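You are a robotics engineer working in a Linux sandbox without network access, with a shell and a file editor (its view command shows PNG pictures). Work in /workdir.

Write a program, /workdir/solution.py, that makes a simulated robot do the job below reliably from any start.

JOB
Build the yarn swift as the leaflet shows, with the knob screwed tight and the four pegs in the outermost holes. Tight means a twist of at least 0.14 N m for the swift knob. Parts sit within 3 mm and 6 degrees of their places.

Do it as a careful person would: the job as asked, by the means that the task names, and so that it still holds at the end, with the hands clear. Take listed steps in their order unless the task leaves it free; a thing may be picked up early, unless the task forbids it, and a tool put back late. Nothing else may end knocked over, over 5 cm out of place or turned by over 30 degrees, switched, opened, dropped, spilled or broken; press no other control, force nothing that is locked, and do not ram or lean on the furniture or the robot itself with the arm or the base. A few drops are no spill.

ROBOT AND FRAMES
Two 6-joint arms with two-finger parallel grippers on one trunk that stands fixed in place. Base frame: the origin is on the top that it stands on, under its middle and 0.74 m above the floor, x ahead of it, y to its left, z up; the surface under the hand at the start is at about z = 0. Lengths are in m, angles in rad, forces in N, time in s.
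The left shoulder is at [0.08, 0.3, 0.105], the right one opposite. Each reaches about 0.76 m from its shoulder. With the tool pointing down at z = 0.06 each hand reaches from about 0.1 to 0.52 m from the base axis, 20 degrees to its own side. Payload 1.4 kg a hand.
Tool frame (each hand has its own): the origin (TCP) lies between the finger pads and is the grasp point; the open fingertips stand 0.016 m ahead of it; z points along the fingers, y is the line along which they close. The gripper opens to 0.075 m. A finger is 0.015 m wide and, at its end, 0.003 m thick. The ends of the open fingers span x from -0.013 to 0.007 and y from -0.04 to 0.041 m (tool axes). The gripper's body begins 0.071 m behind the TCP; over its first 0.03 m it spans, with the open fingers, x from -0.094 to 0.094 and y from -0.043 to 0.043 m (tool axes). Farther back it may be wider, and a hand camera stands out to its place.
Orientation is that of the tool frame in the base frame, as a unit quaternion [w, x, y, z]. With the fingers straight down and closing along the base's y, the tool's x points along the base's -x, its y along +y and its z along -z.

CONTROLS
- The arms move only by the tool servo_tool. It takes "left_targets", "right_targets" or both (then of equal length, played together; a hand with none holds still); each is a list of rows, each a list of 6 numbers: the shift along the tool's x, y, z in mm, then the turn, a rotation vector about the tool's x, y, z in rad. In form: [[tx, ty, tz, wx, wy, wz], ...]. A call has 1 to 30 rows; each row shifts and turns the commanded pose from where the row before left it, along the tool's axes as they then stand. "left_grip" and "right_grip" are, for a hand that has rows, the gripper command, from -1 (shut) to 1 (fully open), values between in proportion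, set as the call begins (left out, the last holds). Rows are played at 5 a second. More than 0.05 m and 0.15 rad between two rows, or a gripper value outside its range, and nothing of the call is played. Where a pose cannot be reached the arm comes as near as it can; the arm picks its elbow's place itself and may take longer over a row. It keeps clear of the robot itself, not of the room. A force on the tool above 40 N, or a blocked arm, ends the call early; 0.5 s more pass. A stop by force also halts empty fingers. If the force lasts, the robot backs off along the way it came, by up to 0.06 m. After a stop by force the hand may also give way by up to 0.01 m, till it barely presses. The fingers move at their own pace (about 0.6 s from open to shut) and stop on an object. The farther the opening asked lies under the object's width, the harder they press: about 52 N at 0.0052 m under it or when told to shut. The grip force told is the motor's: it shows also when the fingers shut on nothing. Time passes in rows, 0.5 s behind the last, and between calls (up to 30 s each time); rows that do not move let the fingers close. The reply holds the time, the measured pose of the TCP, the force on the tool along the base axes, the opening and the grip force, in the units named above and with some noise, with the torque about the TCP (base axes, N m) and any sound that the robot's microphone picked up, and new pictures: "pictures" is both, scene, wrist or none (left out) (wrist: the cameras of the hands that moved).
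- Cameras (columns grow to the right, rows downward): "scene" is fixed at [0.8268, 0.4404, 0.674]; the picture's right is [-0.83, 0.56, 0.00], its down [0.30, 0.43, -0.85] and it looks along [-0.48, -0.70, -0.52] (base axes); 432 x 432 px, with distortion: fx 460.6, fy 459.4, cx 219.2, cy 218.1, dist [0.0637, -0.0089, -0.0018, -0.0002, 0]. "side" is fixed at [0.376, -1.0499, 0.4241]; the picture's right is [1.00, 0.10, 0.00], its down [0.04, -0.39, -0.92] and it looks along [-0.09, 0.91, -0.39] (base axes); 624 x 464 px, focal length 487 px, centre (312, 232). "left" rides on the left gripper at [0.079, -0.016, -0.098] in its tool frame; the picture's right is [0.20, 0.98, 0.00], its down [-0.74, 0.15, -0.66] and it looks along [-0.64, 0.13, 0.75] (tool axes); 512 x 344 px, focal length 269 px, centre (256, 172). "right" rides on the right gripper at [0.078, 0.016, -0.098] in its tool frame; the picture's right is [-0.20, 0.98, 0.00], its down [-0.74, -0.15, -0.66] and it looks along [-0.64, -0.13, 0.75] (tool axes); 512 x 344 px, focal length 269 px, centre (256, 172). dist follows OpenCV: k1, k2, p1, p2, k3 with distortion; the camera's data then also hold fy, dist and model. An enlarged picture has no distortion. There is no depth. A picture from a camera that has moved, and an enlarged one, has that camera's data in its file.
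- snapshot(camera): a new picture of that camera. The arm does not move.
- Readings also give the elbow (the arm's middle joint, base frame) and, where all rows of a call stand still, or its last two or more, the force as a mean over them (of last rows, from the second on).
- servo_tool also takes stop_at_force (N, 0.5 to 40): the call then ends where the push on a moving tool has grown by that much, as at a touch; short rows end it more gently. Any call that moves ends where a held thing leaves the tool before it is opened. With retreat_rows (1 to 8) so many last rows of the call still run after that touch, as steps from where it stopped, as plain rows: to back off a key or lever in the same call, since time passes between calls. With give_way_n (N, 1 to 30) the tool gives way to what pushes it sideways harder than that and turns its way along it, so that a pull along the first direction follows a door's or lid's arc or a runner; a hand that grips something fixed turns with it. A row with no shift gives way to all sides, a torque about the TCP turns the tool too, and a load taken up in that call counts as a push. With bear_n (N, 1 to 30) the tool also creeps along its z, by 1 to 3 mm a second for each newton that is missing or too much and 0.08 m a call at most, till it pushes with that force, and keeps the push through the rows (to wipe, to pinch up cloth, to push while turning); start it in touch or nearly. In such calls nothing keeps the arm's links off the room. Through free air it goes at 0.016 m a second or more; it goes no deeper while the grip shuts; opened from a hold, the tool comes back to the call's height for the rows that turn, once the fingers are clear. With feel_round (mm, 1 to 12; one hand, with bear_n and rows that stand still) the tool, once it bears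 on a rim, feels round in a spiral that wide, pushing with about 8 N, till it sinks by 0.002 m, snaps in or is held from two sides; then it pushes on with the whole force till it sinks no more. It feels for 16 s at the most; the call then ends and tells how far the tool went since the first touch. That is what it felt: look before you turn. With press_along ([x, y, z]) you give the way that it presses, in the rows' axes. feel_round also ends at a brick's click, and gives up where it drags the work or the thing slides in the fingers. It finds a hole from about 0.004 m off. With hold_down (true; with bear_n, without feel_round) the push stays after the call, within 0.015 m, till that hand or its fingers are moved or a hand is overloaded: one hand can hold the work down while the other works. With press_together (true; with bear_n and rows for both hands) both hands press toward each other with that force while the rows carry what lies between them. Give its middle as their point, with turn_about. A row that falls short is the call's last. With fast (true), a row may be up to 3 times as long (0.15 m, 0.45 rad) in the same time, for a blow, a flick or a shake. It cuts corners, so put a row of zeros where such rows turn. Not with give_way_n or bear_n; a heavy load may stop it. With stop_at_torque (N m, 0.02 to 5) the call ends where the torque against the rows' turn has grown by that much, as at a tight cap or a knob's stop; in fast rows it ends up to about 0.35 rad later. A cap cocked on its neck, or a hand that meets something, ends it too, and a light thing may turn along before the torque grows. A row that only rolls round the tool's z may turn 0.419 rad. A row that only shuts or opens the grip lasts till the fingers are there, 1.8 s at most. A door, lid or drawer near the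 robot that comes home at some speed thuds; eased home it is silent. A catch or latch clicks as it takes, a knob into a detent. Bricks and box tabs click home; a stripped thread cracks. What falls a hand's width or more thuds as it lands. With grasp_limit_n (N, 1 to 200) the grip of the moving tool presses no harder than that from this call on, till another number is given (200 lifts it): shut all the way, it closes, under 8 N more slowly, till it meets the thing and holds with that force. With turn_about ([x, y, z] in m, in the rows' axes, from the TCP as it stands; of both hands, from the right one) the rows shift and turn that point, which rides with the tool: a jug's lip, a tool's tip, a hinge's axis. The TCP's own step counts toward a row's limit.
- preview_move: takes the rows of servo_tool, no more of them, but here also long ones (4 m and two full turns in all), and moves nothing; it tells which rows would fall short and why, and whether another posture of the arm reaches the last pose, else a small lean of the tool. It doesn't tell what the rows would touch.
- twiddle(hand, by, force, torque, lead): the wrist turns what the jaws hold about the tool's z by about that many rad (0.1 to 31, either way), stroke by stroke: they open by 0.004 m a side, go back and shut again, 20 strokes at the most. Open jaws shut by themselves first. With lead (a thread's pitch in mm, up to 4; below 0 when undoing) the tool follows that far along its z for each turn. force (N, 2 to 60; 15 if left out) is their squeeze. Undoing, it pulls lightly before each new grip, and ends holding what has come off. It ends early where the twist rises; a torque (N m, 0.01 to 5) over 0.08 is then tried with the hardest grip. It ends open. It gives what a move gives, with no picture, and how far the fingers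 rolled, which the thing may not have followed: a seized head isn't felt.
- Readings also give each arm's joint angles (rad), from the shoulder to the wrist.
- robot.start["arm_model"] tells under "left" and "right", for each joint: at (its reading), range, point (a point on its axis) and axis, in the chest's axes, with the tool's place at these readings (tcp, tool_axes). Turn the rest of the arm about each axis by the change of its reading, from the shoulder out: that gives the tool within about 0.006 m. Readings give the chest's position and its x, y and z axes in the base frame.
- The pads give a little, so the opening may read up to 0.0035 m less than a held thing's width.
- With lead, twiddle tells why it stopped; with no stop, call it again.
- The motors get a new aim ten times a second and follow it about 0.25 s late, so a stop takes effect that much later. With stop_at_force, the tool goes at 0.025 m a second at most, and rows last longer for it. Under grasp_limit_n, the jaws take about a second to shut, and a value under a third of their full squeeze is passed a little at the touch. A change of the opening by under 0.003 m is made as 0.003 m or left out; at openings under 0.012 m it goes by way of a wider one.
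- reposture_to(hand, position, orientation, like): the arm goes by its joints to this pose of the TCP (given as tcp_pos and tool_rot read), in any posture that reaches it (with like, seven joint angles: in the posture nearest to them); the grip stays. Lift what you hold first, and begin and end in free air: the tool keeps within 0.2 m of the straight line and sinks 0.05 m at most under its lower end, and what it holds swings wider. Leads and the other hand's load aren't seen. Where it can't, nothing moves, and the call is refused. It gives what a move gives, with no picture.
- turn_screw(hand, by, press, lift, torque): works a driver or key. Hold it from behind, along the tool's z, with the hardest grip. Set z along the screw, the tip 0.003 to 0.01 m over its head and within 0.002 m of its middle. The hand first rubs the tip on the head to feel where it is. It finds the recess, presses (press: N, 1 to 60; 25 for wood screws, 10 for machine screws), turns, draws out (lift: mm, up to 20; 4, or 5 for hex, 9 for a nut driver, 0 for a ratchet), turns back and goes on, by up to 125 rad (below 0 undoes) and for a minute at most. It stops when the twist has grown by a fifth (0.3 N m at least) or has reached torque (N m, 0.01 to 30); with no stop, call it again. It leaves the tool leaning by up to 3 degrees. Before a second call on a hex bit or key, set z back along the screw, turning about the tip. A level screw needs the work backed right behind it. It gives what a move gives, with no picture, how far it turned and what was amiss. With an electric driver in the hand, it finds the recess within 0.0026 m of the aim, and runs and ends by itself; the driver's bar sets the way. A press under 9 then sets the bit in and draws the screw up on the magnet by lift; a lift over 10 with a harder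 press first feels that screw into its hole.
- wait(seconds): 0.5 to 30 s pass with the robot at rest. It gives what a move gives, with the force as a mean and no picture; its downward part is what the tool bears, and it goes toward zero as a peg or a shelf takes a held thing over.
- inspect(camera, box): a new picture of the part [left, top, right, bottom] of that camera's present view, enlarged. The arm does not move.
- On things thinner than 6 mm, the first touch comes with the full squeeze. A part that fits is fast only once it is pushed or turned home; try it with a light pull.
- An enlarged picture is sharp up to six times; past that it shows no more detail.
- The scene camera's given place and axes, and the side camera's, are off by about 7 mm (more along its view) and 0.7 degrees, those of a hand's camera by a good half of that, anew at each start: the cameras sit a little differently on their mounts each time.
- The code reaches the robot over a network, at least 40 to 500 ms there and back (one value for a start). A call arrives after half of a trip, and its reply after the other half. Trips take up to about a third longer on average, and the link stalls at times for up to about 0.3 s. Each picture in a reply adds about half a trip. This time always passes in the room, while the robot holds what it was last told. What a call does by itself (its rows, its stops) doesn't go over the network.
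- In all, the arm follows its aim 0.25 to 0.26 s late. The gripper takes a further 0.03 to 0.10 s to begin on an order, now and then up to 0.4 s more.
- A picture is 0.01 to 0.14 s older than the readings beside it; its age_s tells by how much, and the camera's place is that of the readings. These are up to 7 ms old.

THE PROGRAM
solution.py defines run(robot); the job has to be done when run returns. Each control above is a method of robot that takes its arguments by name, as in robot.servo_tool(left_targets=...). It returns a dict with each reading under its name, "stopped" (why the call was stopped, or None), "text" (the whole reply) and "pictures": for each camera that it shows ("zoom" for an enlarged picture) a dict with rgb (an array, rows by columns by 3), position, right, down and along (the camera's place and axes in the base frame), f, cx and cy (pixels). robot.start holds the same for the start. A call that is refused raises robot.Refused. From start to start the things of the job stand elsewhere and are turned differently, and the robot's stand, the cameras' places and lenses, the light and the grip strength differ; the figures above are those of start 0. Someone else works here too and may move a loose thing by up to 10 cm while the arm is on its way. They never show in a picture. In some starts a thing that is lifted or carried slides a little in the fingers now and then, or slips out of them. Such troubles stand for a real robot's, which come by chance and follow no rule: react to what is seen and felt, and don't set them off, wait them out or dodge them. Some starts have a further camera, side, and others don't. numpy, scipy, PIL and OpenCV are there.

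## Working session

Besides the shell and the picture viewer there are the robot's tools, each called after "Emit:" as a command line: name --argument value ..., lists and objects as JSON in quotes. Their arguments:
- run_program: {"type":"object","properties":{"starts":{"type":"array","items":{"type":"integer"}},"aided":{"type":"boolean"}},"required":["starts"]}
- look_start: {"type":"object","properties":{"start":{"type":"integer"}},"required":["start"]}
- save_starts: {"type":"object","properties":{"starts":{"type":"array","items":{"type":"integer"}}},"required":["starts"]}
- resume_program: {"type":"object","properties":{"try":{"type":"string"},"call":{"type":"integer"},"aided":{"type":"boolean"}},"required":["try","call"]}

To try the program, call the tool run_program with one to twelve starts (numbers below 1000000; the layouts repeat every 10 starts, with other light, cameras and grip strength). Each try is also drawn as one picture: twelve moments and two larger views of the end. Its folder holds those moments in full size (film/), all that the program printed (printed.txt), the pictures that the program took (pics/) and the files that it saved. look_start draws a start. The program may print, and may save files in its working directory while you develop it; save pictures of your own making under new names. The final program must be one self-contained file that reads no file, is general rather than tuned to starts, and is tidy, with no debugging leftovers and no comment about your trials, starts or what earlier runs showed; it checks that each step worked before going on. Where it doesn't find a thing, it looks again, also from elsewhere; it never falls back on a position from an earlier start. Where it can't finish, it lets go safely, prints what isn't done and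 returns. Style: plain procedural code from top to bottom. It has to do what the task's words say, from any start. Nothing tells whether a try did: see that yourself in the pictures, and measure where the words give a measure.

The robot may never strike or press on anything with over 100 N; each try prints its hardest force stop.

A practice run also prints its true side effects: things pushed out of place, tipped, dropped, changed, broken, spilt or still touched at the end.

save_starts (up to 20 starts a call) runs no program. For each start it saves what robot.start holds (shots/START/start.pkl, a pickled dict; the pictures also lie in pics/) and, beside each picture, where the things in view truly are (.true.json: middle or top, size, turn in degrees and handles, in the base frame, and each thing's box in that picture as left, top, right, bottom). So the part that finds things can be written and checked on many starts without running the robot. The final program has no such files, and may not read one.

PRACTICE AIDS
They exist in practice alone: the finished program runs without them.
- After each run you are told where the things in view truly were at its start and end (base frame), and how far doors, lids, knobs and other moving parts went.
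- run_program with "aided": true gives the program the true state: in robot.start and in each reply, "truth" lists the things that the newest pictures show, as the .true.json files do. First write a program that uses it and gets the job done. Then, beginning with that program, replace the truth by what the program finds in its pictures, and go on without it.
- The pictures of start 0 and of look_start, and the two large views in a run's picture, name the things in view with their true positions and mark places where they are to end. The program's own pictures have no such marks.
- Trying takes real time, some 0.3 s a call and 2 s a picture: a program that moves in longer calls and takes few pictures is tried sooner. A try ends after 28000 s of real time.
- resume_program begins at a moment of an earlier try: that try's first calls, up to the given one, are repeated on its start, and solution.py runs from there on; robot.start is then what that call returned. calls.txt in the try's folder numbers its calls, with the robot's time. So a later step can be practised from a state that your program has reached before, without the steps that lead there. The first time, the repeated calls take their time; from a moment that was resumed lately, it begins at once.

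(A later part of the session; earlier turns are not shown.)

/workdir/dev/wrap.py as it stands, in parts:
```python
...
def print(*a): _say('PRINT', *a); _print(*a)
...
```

View /tmp/o.png

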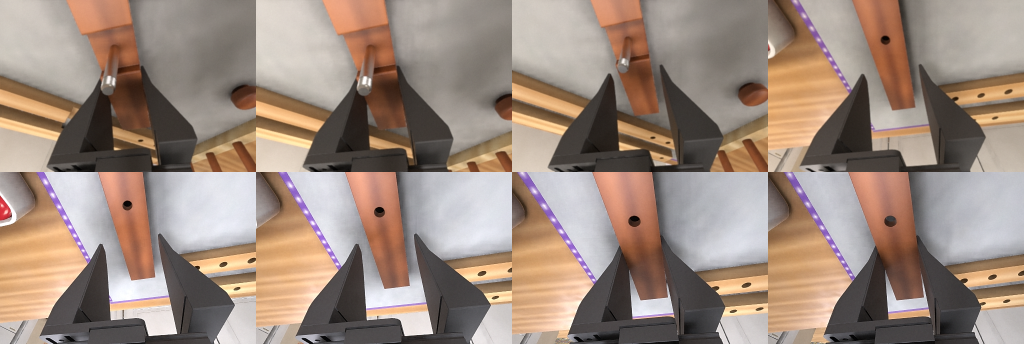

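Emit:
run_program --starts '[45261,56372,67483,78594,89605,90716,101827,212938,323049,434150,545263,656378]'

```text
start 45261: the program ran to its end; ended at 1047 s after 489 calls; force stops 0; side effects: none; picture: runs/050_start45261/film.png
truly, at the start (base frame, m): swift foot middle [0.233, -0.35, 0.038], turned 90.0 degrees; cross foot middle [0.258, -0.59, 0.018], turned -180.0 degrees; nylon spacer middle [0.178, -0.515, 0.014], turned -90.0 degrees; swift arm middle [0.363, -0.335, 0.017], turned 90.0 degrees; swift arm middle [0.426, -0.335, 0.017], turned 90.0 degrees; yarn peg middle [0.388, -0.075, 0.056], turned -90.0 degrees; yarn peg middle [0.333, -0.075, 0.056], turned -90.0 degrees; yarn peg middle [0.278, -0.075, 0.056], turned -90.0 degrees; yarn peg middle [0.223, -0.075, 0.056], turned -90.0 degrees; swift knob middle [0.208, -0.175, 0.02], turned -90.0 degrees; swift parts board middle [0.288, -0.35, 0.013], turned 90.0 degrees
truly, at the end (base frame, m): swift foot middle [0.229, -0.293, 0.038], turned 48.0 degrees; cross foot middle [0.229, -0.293, 0.018], turned 138.0 degrees; nylon spacer middle [0.229, -0.293, 0.034], turned -27.0 degrees; swift arm middle [0.229, -0.293, 0.049], turned 47.0 degrees; swift arm middle [0.229, -0.293, 0.049], turned 137.0 degrees; yarn peg middle [0.351, -0.161, 0.088], turned -103.0 degrees; yarn peg middle [0.097, -0.171, 0.088], turned -58.0 degrees; yarn peg middle [0.361, -0.415, 0.088], turned -163.0 degrees; yarn peg middle [0.107, -0.425, 0.088], turned 137.0 degrees; swift knob middle [0.229, -0.293, 0.071], turned -13.0 degrees; swift parts board middle [0.288, -0.35, 0.013], turned 90.0 degrees; yarn swift leaflet middle [-0.14, -0.317, 0.133], turned 96.0 degrees
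the swift is built

start 56372: the program ran to its end; ended at 1009 s after 487 calls; force stops 0; side effects: none; picture: runs/050_start56372/film.png
truly, at the start (base frame, m): swift foot middle [0.233, -0.3, 0.038], turned 90.0 degrees; cross foot middle [0.258, -0.54, 0.018], turned -180.0 degrees; nylon spacer middle [0.178, -0.465, 0.014], turned -90.0 degrees; swift arm middle [0.363, -0.285, 0.017], turned 90.0 degrees; swift arm middle [0.426, -0.285, 0.017], turned 90.0 degrees; yarn peg middle [0.388, -0.025, 0.056], turned -90.0 degrees; yarn peg middle [0.333, -0.025, 0.056], turned -90.0 degrees; yarn peg middle [0.278, -0.025, 0.056], turned -90.0 degrees; yarn peg middle [0.223, -0.025, 0.056], turned -90.0 degrees; swift knob middle [0.208, -0.125, 0.02], turned -90.0 degrees; swift parts board middle [0.288, -0.3, 0.013], turned 90.0 degrees; crate sign middle [0.179, 0.09, -0.203], turned 90.0 degrees; cross wall middle [0.211, -0.07, -0.217], turned 90.0 degrees
truly, at the end (base frame, m): swift foot middle [0.231, -0.306, 0.038], turned 41.0 degrees; cross foot middle [0.231, -0.306, 0.018], turned 132.0 degrees; nylon spacer middle [0.231, -0.306, 0.034], turned -33.0 degrees; swift arm middle [0.231, -0.306, 0.049], turned 41.0 degrees; swift arm middle [0.231, -0.306, 0.049], turned 131.0 degrees; yarn peg middle [0.367, -0.187, 0.088], turned -109.0 degrees; yarn peg middle [0.112, -0.171, 0.088], turned -64.0 degrees; yarn peg middle [0.349, -0.441, 0.088], turned -167.0 degrees; yarn peg middle [0.096, -0.425, 0.088], turned 133.0 degrees; swift knob middle [0.231, -0.306, 0.071], turned -34.0 degrees; swift parts board middle [0.288, -0.3, 0.013], turned 90.0 degrees; yarn swift leaflet middle [-0.143, -0.288, 0.133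], turned 98.0 degrees; crate sign middle [0.179, 0.09, -0.203], turned 90.0 degrees
the swift is built

start 67483: the program ran to its end; ended at 1147 s after 493 calls; force stops 0; side effects: none; picture: runs/050_start67483/film.png
truly, at the start (base frame, m): swift foot middle [0.233, -0.35, 0.038], turned 90.0 degrees; cross foot middle [0.258, -0.59, 0.018], turned 180.0 degrees; nylon spacer middle [0.178, -0.515, 0.014], turned -90.0 degrees; swift arm middle [0.363, -0.335, 0.017], turned 90.0 degrees; swift arm middle [0.426, -0.335, 0.017], turned 90.0 degrees; yarn peg middle [0.388, -0.075, 0.056], turned -90.0 degrees; yarn peg middle [0.333, -0.075, 0.056], turned -90.0 degrees; yarn peg middle [0.278, -0.075, 0.056], turned -90.0 degrees; yarn peg middle [0.223, -0.075, 0.056], turned -90.0 degrees; swift knob middle [0.208, -0.175, 0.02], turned -90.0 degrees; swift parts board middle [0.288, -0.35, 0.013], turned 90.0 degrees
truly, at the end (base frame, m): swift foot middle [0.232, -0.325, 0.038], turned 128.0 degrees; cross foot middle [0.232, -0.325, 0.018], turned -141.0 degrees; nylon spacer middle [0.231, -0.325, 0.034], turned -36.0 degrees; swift arm middle [0.232, -0.325, 0.049], turned 129.0 degrees; swift arm middle [0.232, -0.325, 0.049], turned 39.0 degrees; yarn peg middle [0.372, -0.212, 0.088], turned -111.0 degrees; yarn peg middle [0.117, -0.187, 0.088], turned -65.0 degrees; yarn peg middle [0.346, -0.464, 0.088], turned -156.0 degrees; yarn peg middle [0.091, -0.437, 0.088], turned 141.0 degrees; swift knob middle [0.232, -0.325, 0.071], turned -38.0 degrees; swift parts board middle [0.288, -0.35, 0.013], turned 90.0 degrees; yarn swift leaflet middle [-0.143, -0.297, 0.133], turned 96.0 degrees
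the swift is built

start 78594: the program ran to its end; ended at 1010 s after 515 calls; force stops 0; side effects: none; picture: runs/050_start78594/film.png
truly, at the start (base frame, m): swift foot middle [0.233, -0.3, 0.038], turned 90.0 degrees; cross foot middle [0.258, -0.54, 0.018], turned -180.0 degrees; nylon spacer middle [0.178, -0.465, 0.014], turned -90.0 degrees; swift arm middle [0.363, -0.285, 0.017], turned 90.0 degrees; swift arm middle [0.426, -0.285, 0.017], turned 90.0 degrees; yarn peg middle [0.388, -0.025, 0.056], turned -90.0 degrees; yarn peg middle [0.333, -0.025, 0.056], turned -90.0 degrees; yarn peg middle [0.278, -0.025, 0.056], turned -90.0 degrees; yarn peg middle [0.223, -0.025, 0.056], turned -90.0 degrees; swift knob middle [0.208, -0.125, 0.02], turned -90.0 degrees; swift parts board middle [0.288, -0.3, 0.013], turned 90.0 degrees
truly, at the end (base frame, m): swift foot middle [0.226, -0.292, 0.038], turned 43.0 degrees; cross foot middle [0.226, -0.292, 0.018], turned 134.0 degrees; nylon spacer middle [0.226, -0.292, 0.034], turned -31.0 degrees; swift arm middle [0.226, -0.292, 0.049], turned 44.0 degrees; swift arm middle [0.226, -0.292, 0.049], turned 134.0 degrees; yarn peg middle [0.356, -0.168, 0.088], turned -106.0 degrees; yarn peg middle [0.101, -0.162, 0.088], turned -60.0 degrees; yarn peg middle [0.351, -0.423, 0.088], turned -166.0 degrees; yarn peg middle [0.097, -0.417, 0.088], turned 149.0 degrees; swift knob middle [0.226, -0.292, 0.071], turned -33.0 degrees; swift parts board middle [0.288, -0.3, 0.013], turned 90.0 degrees; yarn swift leaflet middle [-0.139, -0.277, 0.133], turned 91.0 degrees
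the swift is built

start 89605: the program ran to its end; ended at 1013 s after 524 calls; force stops 0; side effects: none; picture: runs/050_start89605/film.png
truly, at the start (base frame, m): swift foot middle [0.233, -0.3, 0.038], turned 90.0 degrees; cross foot middle [0.258, -0.54, 0.018], turned 180.0 degrees; nylon spacer middle [0.178, -0.465, 0.014], turned -90.0 degrees; swift arm middle [0.363, -0.285, 0.017], turned 90.0 degrees; swift arm middle [0.426, -0.285, 0.017], turned 90.0 degrees; yarn peg middle [0.388, -0.025, 0.056], turned -90.0 degrees; yarn peg middle [0.333, -0.025, 0.056], turned -90.0 degrees; yarn peg middle [0.278, -0.025, 0.056], turned -90.0 degrees; yarn peg middle [0.223, -0.025, 0.056], turned -90.0 degrees; swift knob middle [0.208, -0.125, 0.02], turned -90.0 degrees; swift parts board middle [0.288, -0.3, 0.013], turned 90.0 degrees
truly, at the end (base frame, m): swift foot middle [0.229, -0.308, 0.038], turned 130.0 degrees; cross foot middle [0.229, -0.308, 0.018], turned -138.0 degrees; nylon spacer middle [0.228, -0.308, 0.034], turned -50.0 degrees; swift arm middle [0.228, -0.308, 0.049], turned 131.0 degrees; swift arm middle [0.228, -0.308, 0.049], turned 42.0 degrees; yarn peg middle [0.363, -0.188, 0.088], turned -108.0 degrees; yarn peg middle [0.11, -0.172, 0.088], turned -64.0 degrees; yarn peg middle [0.347, -0.442, 0.088], turned -169.0 degrees; yarn peg middle [0.094, -0.428, 0.088], turned 147.0 degrees; swift knob middle [0.229, -0.308, 0.071], turned -35.0 degrees; swift parts board middle [0.288, -0.3, 0.013], turned 90.0 degrees; yarn swift leaflet middle [-0.142, -0.312, 0.133], turned 91.0 degrees
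the swift is built

start 90716: the program ran to its end; ended at 1026 s after 479 calls; force stops 0; side effects: none; picture: runs/050_start90716/film.png
truly, at the start (base frame, m): swift foot middle [0.233, -0.35, 0.038], turned 90.0 degrees; cross foot middle [0.258, -0.59, 0.018], turned -180.0 degrees; nylon spacer middle [0.178, -0.515, 0.014], turned -90.0 degrees; swift arm middle [0.363, -0.335, 0.017], turned 90.0 degrees; swift arm middle [0.426, -0.335, 0.017], turned 90.0 degrees; yarn peg middle [0.388, -0.075, 0.056], turned -90.0 degrees; yarn peg middle [0.333, -0.075, 0.056], turned -90.0 degrees; yarn peg middle [0.278, -0.075, 0.056], turned -90.0 degrees; yarn peg middle [0.223, -0.075, 0.056], turned -90.0 degrees; swift knob middle [0.208, -0.175, 0.02], turned -90.0 degrees; swift parts board middle [0.288, -0.35, 0.013], turned 90.0 degrees
truly, at the end (base frame, m): swift foot middle [0.229, -0.326, 0.038], turned 127.0 degrees; cross foot middle [0.229, -0.326, 0.018], turned -142.0 degrees; nylon spacer middle [0.228, -0.326, 0.034], turned -37.0 degrees; swift arm middle [0.228, -0.326, 0.049], turned 127.0 degrees; swift arm middle [0.228, -0.326, 0.049], turned 37.0 degrees; yarn peg middle [0.374, -0.219, 0.088], turned -113.0 degrees; yarn peg middle [0.12, -0.182, 0.088], turned -68.0 degrees; yarn peg middle [0.336, -0.47, 0.088], turned -171.0 degrees; yarn peg middle [0.084, -0.433, 0.088], turned 142.0 degrees; swift knob middle [0.229, -0.326, 0.071], turned -52.0 degrees; swift parts board middle [0.288, -0.35, 0.013], turned 90.0 degrees; yarn swift leaflet middle [-0.141, -0.301, 0.133], turned 92.0 degrees
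the swift is built

start 101827: the program ran to its end; ended at 1329 s after 621 calls; force stops 0; side effects: none; picture: runs/050_start101827/film.png
truly, at the start (base frame, m): swift foot middle [0.233, -0.3, 0.038], turned 90.0 degrees; cross foot middle [0.258, -0.54, 0.018], turned 180.0 degrees; nylon spacer middle [0.178, -0.465, 0.014], turned -90.0 degrees; swift arm middle [0.363, -0.285, 0.017], turned 90.0 degrees; swift arm middle [0.426, -0.285, 0.017], turned 90.0 degrees; yarn peg middle [0.388, -0.025, 0.056], turned -90.0 degrees; yarn peg middle [0.333, -0.025, 0.056], turned -90.0 degrees; yarn peg middle [0.278, -0.025, 0.056], turned -90.0 degrees; yarn peg middle [0.223, -0.025, 0.056], turned -90.0 degrees; swift knob middle [0.208, -0.125, 0.02], turned -90.0 degrees; swift parts board middle [0.288, -0.3, 0.013], turned 90.0 degrees
truly, at the end (base frame, m): swift foot middle [0.231, -0.288, 0.038], turned 44.0 degrees; cross foot middle [0.231, -0.288, 0.018], turned 136.0 degrees; nylon spacer middle [0.23, -0.288, 0.034], turned -44.0 degrees; swift arm middle [0.23, -0.288, 0.049], turned 46.0 degrees; swift arm middle [0.23, -0.288, 0.049], turned 136.0 degrees; yarn peg middle [0.355, -0.159, 0.088], turned -104.0 degrees; yarn peg middle [0.101, -0.163, 0.088], turned -59.0 degrees; yarn peg middle [0.36, -0.413, 0.088], turned -164.0 degrees; yarn peg middle [0.105, -0.417, 0.088], turned 136.0 degrees; swift knob middle [0.231, -0.288, 0.071], turned -31.0 degrees; swift parts board middle [0.288, -0.3, 0.013], turned 90.0 degrees; yarn swift leaflet middle [-0.137, -0.278, 0.133], turned 82.0 degrees
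the move was stopped: stopped in row 15 (right hand): the held thing left the tool; the commanded pose is now the measured one
the swift is built

start 212938: the program ran to its end; ended at 1087 s after 508 calls; force stops 0; side effects: none; picture: runs/050_start212938/film.png
truly, at the start (base frame, m): swift foot middle [0.233, -0.3, 0.038], turned 90.0 degrees; cross foot middle [0.258, -0.54, 0.018], turned -180.0 degrees; nylon spacer middle [0.178, -0.465, 0.014], turned -90.0 degrees; swift arm middle [0.363, -0.285, 0.017], turned 90.0 degrees; swift arm middle [0.426, -0.285, 0.017], turned 90.0 degrees; yarn peg middle [0.388, -0.025, 0.056], turned -90.0 degrees; yarn peg middle [0.333, -0.025, 0.056], turned -90.0 degrees; yarn peg middle [0.278, -0.025, 0.056], turned -90.0 degrees; yarn peg middle [0.223, -0.025, 0.056], turned -90.0 degrees; swift knob middle [0.208, -0.125, 0.02], turned -90.0 degrees; swift parts board middle [0.288, -0.3, 0.013], turned 90.0 degrees
truly, at the end (base frame, m): swift foot middle [0.23, -0.307, 0.038], turned 132.0 degrees; cross foot middle [0.231, -0.307, 0.018], turned -137.0 degrees; nylon spacer middle [0.23, -0.307, 0.034], turned -32.0 degrees; swift arm middle [0.23, -0.307, 0.049], turned 133.0 degrees; swift arm middle [0.23, -0.307, 0.049], turned 42.0 degrees; yarn peg middle [0.363, -0.185, 0.088], turned -108.0 degrees; yarn peg middle [0.107, -0.174, 0.088], turned -62.0 degrees; yarn peg middle [0.352, -0.438, 0.088], turned -167.0 degrees; yarn peg middle [0.097, -0.428, 0.088], turned 132.0 degrees; swift knob middle [0.23, -0.307, 0.071], turned -34.0 degrees; swift parts board middle [0.288, -0.3, 0.013], turned 90.0 degrees; yarn swift leaflet middle [-0.14, -0.32, 0.133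], turned 96.0 degrees
the swift is built

start 323049: the program ran to its end; ended at 1170 s after 502 calls; force stops 0; side effects: none; picture: runs/050_start323049/film.png
truly, at the start (base frame, m): swift foot middle [0.233, -0.35, 0.038], turned 90.0 degrees; cross foot middle [0.258, -0.59, 0.018], turned -180.0 degrees; nylon spacer middle [0.178, -0.515, 0.014], turned -90.0 degrees; swift arm middle [0.363, -0.335, 0.017], turned 90.0 degrees; swift arm middle [0.426, -0.335, 0.017], turned 90.0 degrees; yarn peg middle [0.388, -0.075, 0.056], turned -90.0 degrees; yarn peg middle [0.333, -0.075, 0.056], turned -90.0 degrees; yarn peg middle [0.278, -0.075, 0.056], turned -90.0 degrees; yarn peg middle [0.223, -0.075, 0.056], turned -90.0 degrees; swift knob middle [0.208, -0.175, 0.02], turned -90.0 degrees; swift parts board middle [0.288, -0.35, 0.013], turned 90.0 degrees
truly, at the end (base frame, m): swift foot middle [0.231, -0.327, 0.038], turned 124.0 degrees; cross foot middle [0.231, -0.327, 0.018], turned -144.0 degrees; nylon spacer middle [0.231, -0.327, 0.034], turned -39.0 degrees; swift arm middle [0.231, -0.327, 0.049], turned 126.0 degrees; swift arm middle [0.231, -0.327, 0.049], turned 37.0 degrees; yarn peg middle [0.375, -0.22, 0.088], turned -113.0 degrees; yarn peg middle [0.126, -0.181, 0.088], turned -69.0 degrees; yarn peg middle [0.336, -0.473, 0.088], turned -173.0 degrees; yarn peg middle [0.086, -0.434, 0.088], turned 142.0 degrees; swift knob middle [0.231, -0.327, 0.071], turned -41.0 degrees; swift parts board middle [0.288, -0.35, 0.013], turned 90.0 degrees; yarn swift leaflet middle [-0.139, -0.279, 0.133], turned 88.0 degrees
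the swift is built

start 434150: the program ran to its end; ended at 1147 s after 536 calls; force stops 0; side effects: none; picture: runs/050_start434150/film.png
truly, at the start (base frame, m): swift foot middle [0.233, -0.35, 0.038], turned 90.0 degrees; cross foot middle [0.258, -0.59, 0.018], turned -180.0 degrees; nylon spacer middle [0.178, -0.515, 0.014], turned -90.0 degrees; swift arm middle [0.363, -0.335, 0.017], turned 90.0 degrees; swift arm middle [0.426, -0.335, 0.017], turned 90.0 degrees; yarn peg middle [0.388, -0.075, 0.056], turned -90.0 degrees; yarn peg middle [0.333, -0.075, 0.056], turned -90.0 degrees; yarn peg middle [0.278, -0.075, 0.056], turned -90.0 degrees; yarn peg middle [0.223, -0.075, 0.056], turned -90.0 degrees; swift knob middle [0.208, -0.175, 0.02], turned -90.0 degrees; swift parts board middle [0.288, -0.35, 0.013], turned 90.0 degrees
truly, at the end (base frame, m): swift foot middle [0.231, -0.323, 0.038], turned 128.0 degrees; cross foot middle [0.232, -0.323, 0.018], turned -141.0 degrees; nylon spacer middle [0.231, -0.323, 0.034], turned -30.0 degrees; swift arm middle [0.231, -0.322, 0.049], turned 129.0 degrees; swift arm middle [0.231, -0.322, 0.049], turned 39.0 degrees; yarn peg middle [0.37, -0.209, 0.088], turned -111.0 degrees; yarn peg middle [0.118, -0.182, 0.088], turned -66.0 degrees; yarn peg middle [0.343, -0.463, 0.088], turned -171.0 degrees; yarn peg middle [0.091, -0.436, 0.088], turned 144.0 degrees; swift knob middle [0.231, -0.323, 0.071], turned -36.0 degrees; swift parts board middle [0.288, -0.35, 0.013], turned 90.0 degrees; yarn swift leaflet middle [-0.141, -0.308, 0.133], turned 95.0 degrees
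the swift is built

start 545263: the program ran to its end; ended at 1075 s after 506 calls; force stops 0; side effects: none; picture: runs/050_start545263/film.png
truly, at the start (base frame, m): swift foot middle [0.233, -0.35, 0.038], turned 90.0 degrees; cross foot middle [0.258, -0.59, 0.018], turned 180.0 degrees; nylon spacer middle [0.178, -0.515, 0.014], turned -90.0 degrees; swift arm middle [0.363, -0.335, 0.017], turned 90.0 degrees; swift arm middle [0.426, -0.335, 0.017], turned 90.0 degrees; yarn peg middle [0.388, -0.075, 0.056], turned -90.0 degrees; yarn peg middle [0.333, -0.075, 0.056], turned -90.0 degrees; yarn peg middle [0.278, -0.075, 0.056], turned -90.0 degrees; yarn peg middle [0.223, -0.075, 0.056], turned -90.0 degrees; swift knob middle [0.208, -0.175, 0.02], turned -90.0 degrees; swift parts board middle [0.288, -0.35, 0.013], turned 90.0 degrees
truly, at the end (base frame, m): swift foot middle [0.231, -0.327, 0.038], turned 129.0 degrees; cross foot middle [0.231, -0.327, 0.018], turned -141.0 degrees; nylon spacer middle [0.23, -0.327, 0.034], turned -36.0 degrees; swift arm middle [0.23, -0.327, 0.049], turned 130.0 degrees; swift arm middle [0.231, -0.327, 0.049], turned 40.0 degrees; yarn peg middle [0.369, -0.212, 0.088], turned -110.0 degrees; yarn peg middle [0.115, -0.189, 0.088], turned -65.0 degrees; yarn peg middle [0.346, -0.465, 0.088], turned -170.0 degrees; yarn peg middle [0.093, -0.442, 0.088], turned 144.0 degrees; swift knob middle [0.231, -0.327, 0.071], turned -22.0 degrees; swift parts board middle [0.288, -0.35, 0.013], turned 90.0 degrees; yarn swift leaflet middle [-0.143, -0.297, 0.133], turned 96.0 degrees
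the swift is built

start 656378: the program ran to its end; ended at 1085 s after 499 calls; force stops 0; side effects: none; picture: runs/050_start656378/film.png
truly, at the start (base frame, m): swift foot middle [0.233, -0.3, 0.038], turned 90.0 degrees; cross foot middle [0.258, -0.54, 0.018], turned -180.0 degrees; nylon spacer middle [0.178, -0.465, 0.014], turned -90.0 degrees; swift arm middle [0.363, -0.285, 0.017], turned 90.0 degrees; swift arm middle [0.426, -0.285, 0.017], turned 90.0 degrees; yarn peg middle [0.388, -0.025, 0.056], turned -90.0 degrees; yarn peg middle [0.333, -0.025, 0.056], turned -90.0 degrees; yarn peg middle [0.278, -0.025, 0.056], turned -90.0 degrees; yarn peg middle [0.223, -0.025, 0.056], turned -90.0 degrees; swift knob middle [0.208, -0.125, 0.02], turned -90.0 degrees; swift parts board middle [0.288, -0.3, 0.013], turned 90.0 degrees; crate sign middle [0.179, 0.09, -0.203], turned 90.0 degrees; cross wall middle [0.211, -0.07, -0.217], turned 90.0 degrees
truly, at the end (base frame, m): swift foot middle [0.229, -0.303, 0.038], turned 41.0 degrees; cross foot middle [0.229, -0.303, 0.018], turned 132.0 degrees; nylon spacer middle [0.229, -0.303, 0.034], turned -34.0 degrees; swift arm middle [0.229, -0.303, 0.049], turned 42.0 degrees; swift arm middle [0.229, -0.303, 0.049], turned 130.0 degrees; yarn peg middle [0.363, -0.183, 0.088], turned -109.0 degrees; yarn peg middle [0.114, -0.165, 0.088], turned -65.0 degrees; yarn peg middle [0.345, -0.441, 0.088], turned -170.0 degrees; yarn peg middle [0.095, -0.423, 0.088], turned 117.0 degrees; swift knob middle [0.229, -0.303, 0.071], turned -34.0 degrees; swift parts board middle [0.288, -0.3, 0.013], turned 90.0 degrees; yarn swift leaflet middle [-0.14, -0.32, 0.133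], turned 96.0 degrees; crate sign middle [0.179, 0.09, -0.203], turned 90.0 degrees
the swift is built
```

```bash
cd /workdir && md5sum solution.py /tmp/final_049.py && wc -l solution.py && python3 -c "import ast;ast.parse(open('solution.py').read());print('parses')" && grep -nE "truth|open\(|pickle|imwrite|imread|np\.save|np\.load" solution.py; ls -d */ | tail -30
```

```text
4af2ab96312d597bf2e9720f2756881a  solution.py
4af2ab96312d597bf2e9720f2756881a  /tmp/final_049.py
1807 solution.py
parses
__pycache__/
dev/
pics/
runs/
shots/
src/
start0/
```

```bash
cd /workdir && ls runs | tail -6; for d in runs/*049* runs/*050*; do find $d -name printed.txt | while read f; do echo "== $f"; cat "$f" | head -8; done; done 2>/dev/null | head -150
```

```text
050_start56372
050_start656378
050_start67483
050_start78594
050_start89605
050_start90716
== runs/049_start10828/printed.txt
the swift is built
== runs/049_start11939/printed.txt
the swift is built
== runs/049_start2040/printed.txt
the swift is built
== runs/049_start23040/printed.txt
the foot is not where it was
the swift is built
== runs/049_start3151/printed.txt
the swift is built
== runs/049_start34157/printed.txt
the cross foot is not where it was
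a peg is not to be seen
the swift is built
== runs/049_start4262/printed.txt
the move was stopped: stopped in row 8 (right hand): the held thing left the tool; the commanded pose is now the measured one
the swift is built
== runs/049_start5373/printed.txt
the swift is built
== runs/049_start6484/printed.txt
the swift is built
== runs/049_start7595/printed.txt
the move was stopped: stopped in row 6 (right hand): the held thing left the tool; the commanded pose is now the measured one
the swift is built
== runs/049_start8606/printed.txt
the swift is built
== runs/049_start9717/printed.txt
the swift is built
== runs/050_start323049/printed.txt
the swift is built
== runs/050_start101827/printed.txt
the move was stopped: stopped in row 15 (right hand): the held thing left the tool; the commanded pose is now the measured one
the swift is built
== runs/050_start212938/printed.txt
the swift is built
== runs/050_start323049/printed.txt
the swift is built
== runs/050_start434150/printed.txt
the swift is built
== runs/050_start45261/printed.txt
the swift is built
== runs/050_start545263/printed.txt
the swift is built
== runs/050_start56372/printed.txt
the swift is built
== runs/050_start656378/printed.txt
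the swift is built
== runs/050_start67483/printed.txt
the swift is built
== runs/050_start78594/printed.txt
the swift is built
== runs/050_start89605/printed.txt
the swift is built
== runs/050_start90716/printed.txt
the swift is built
```

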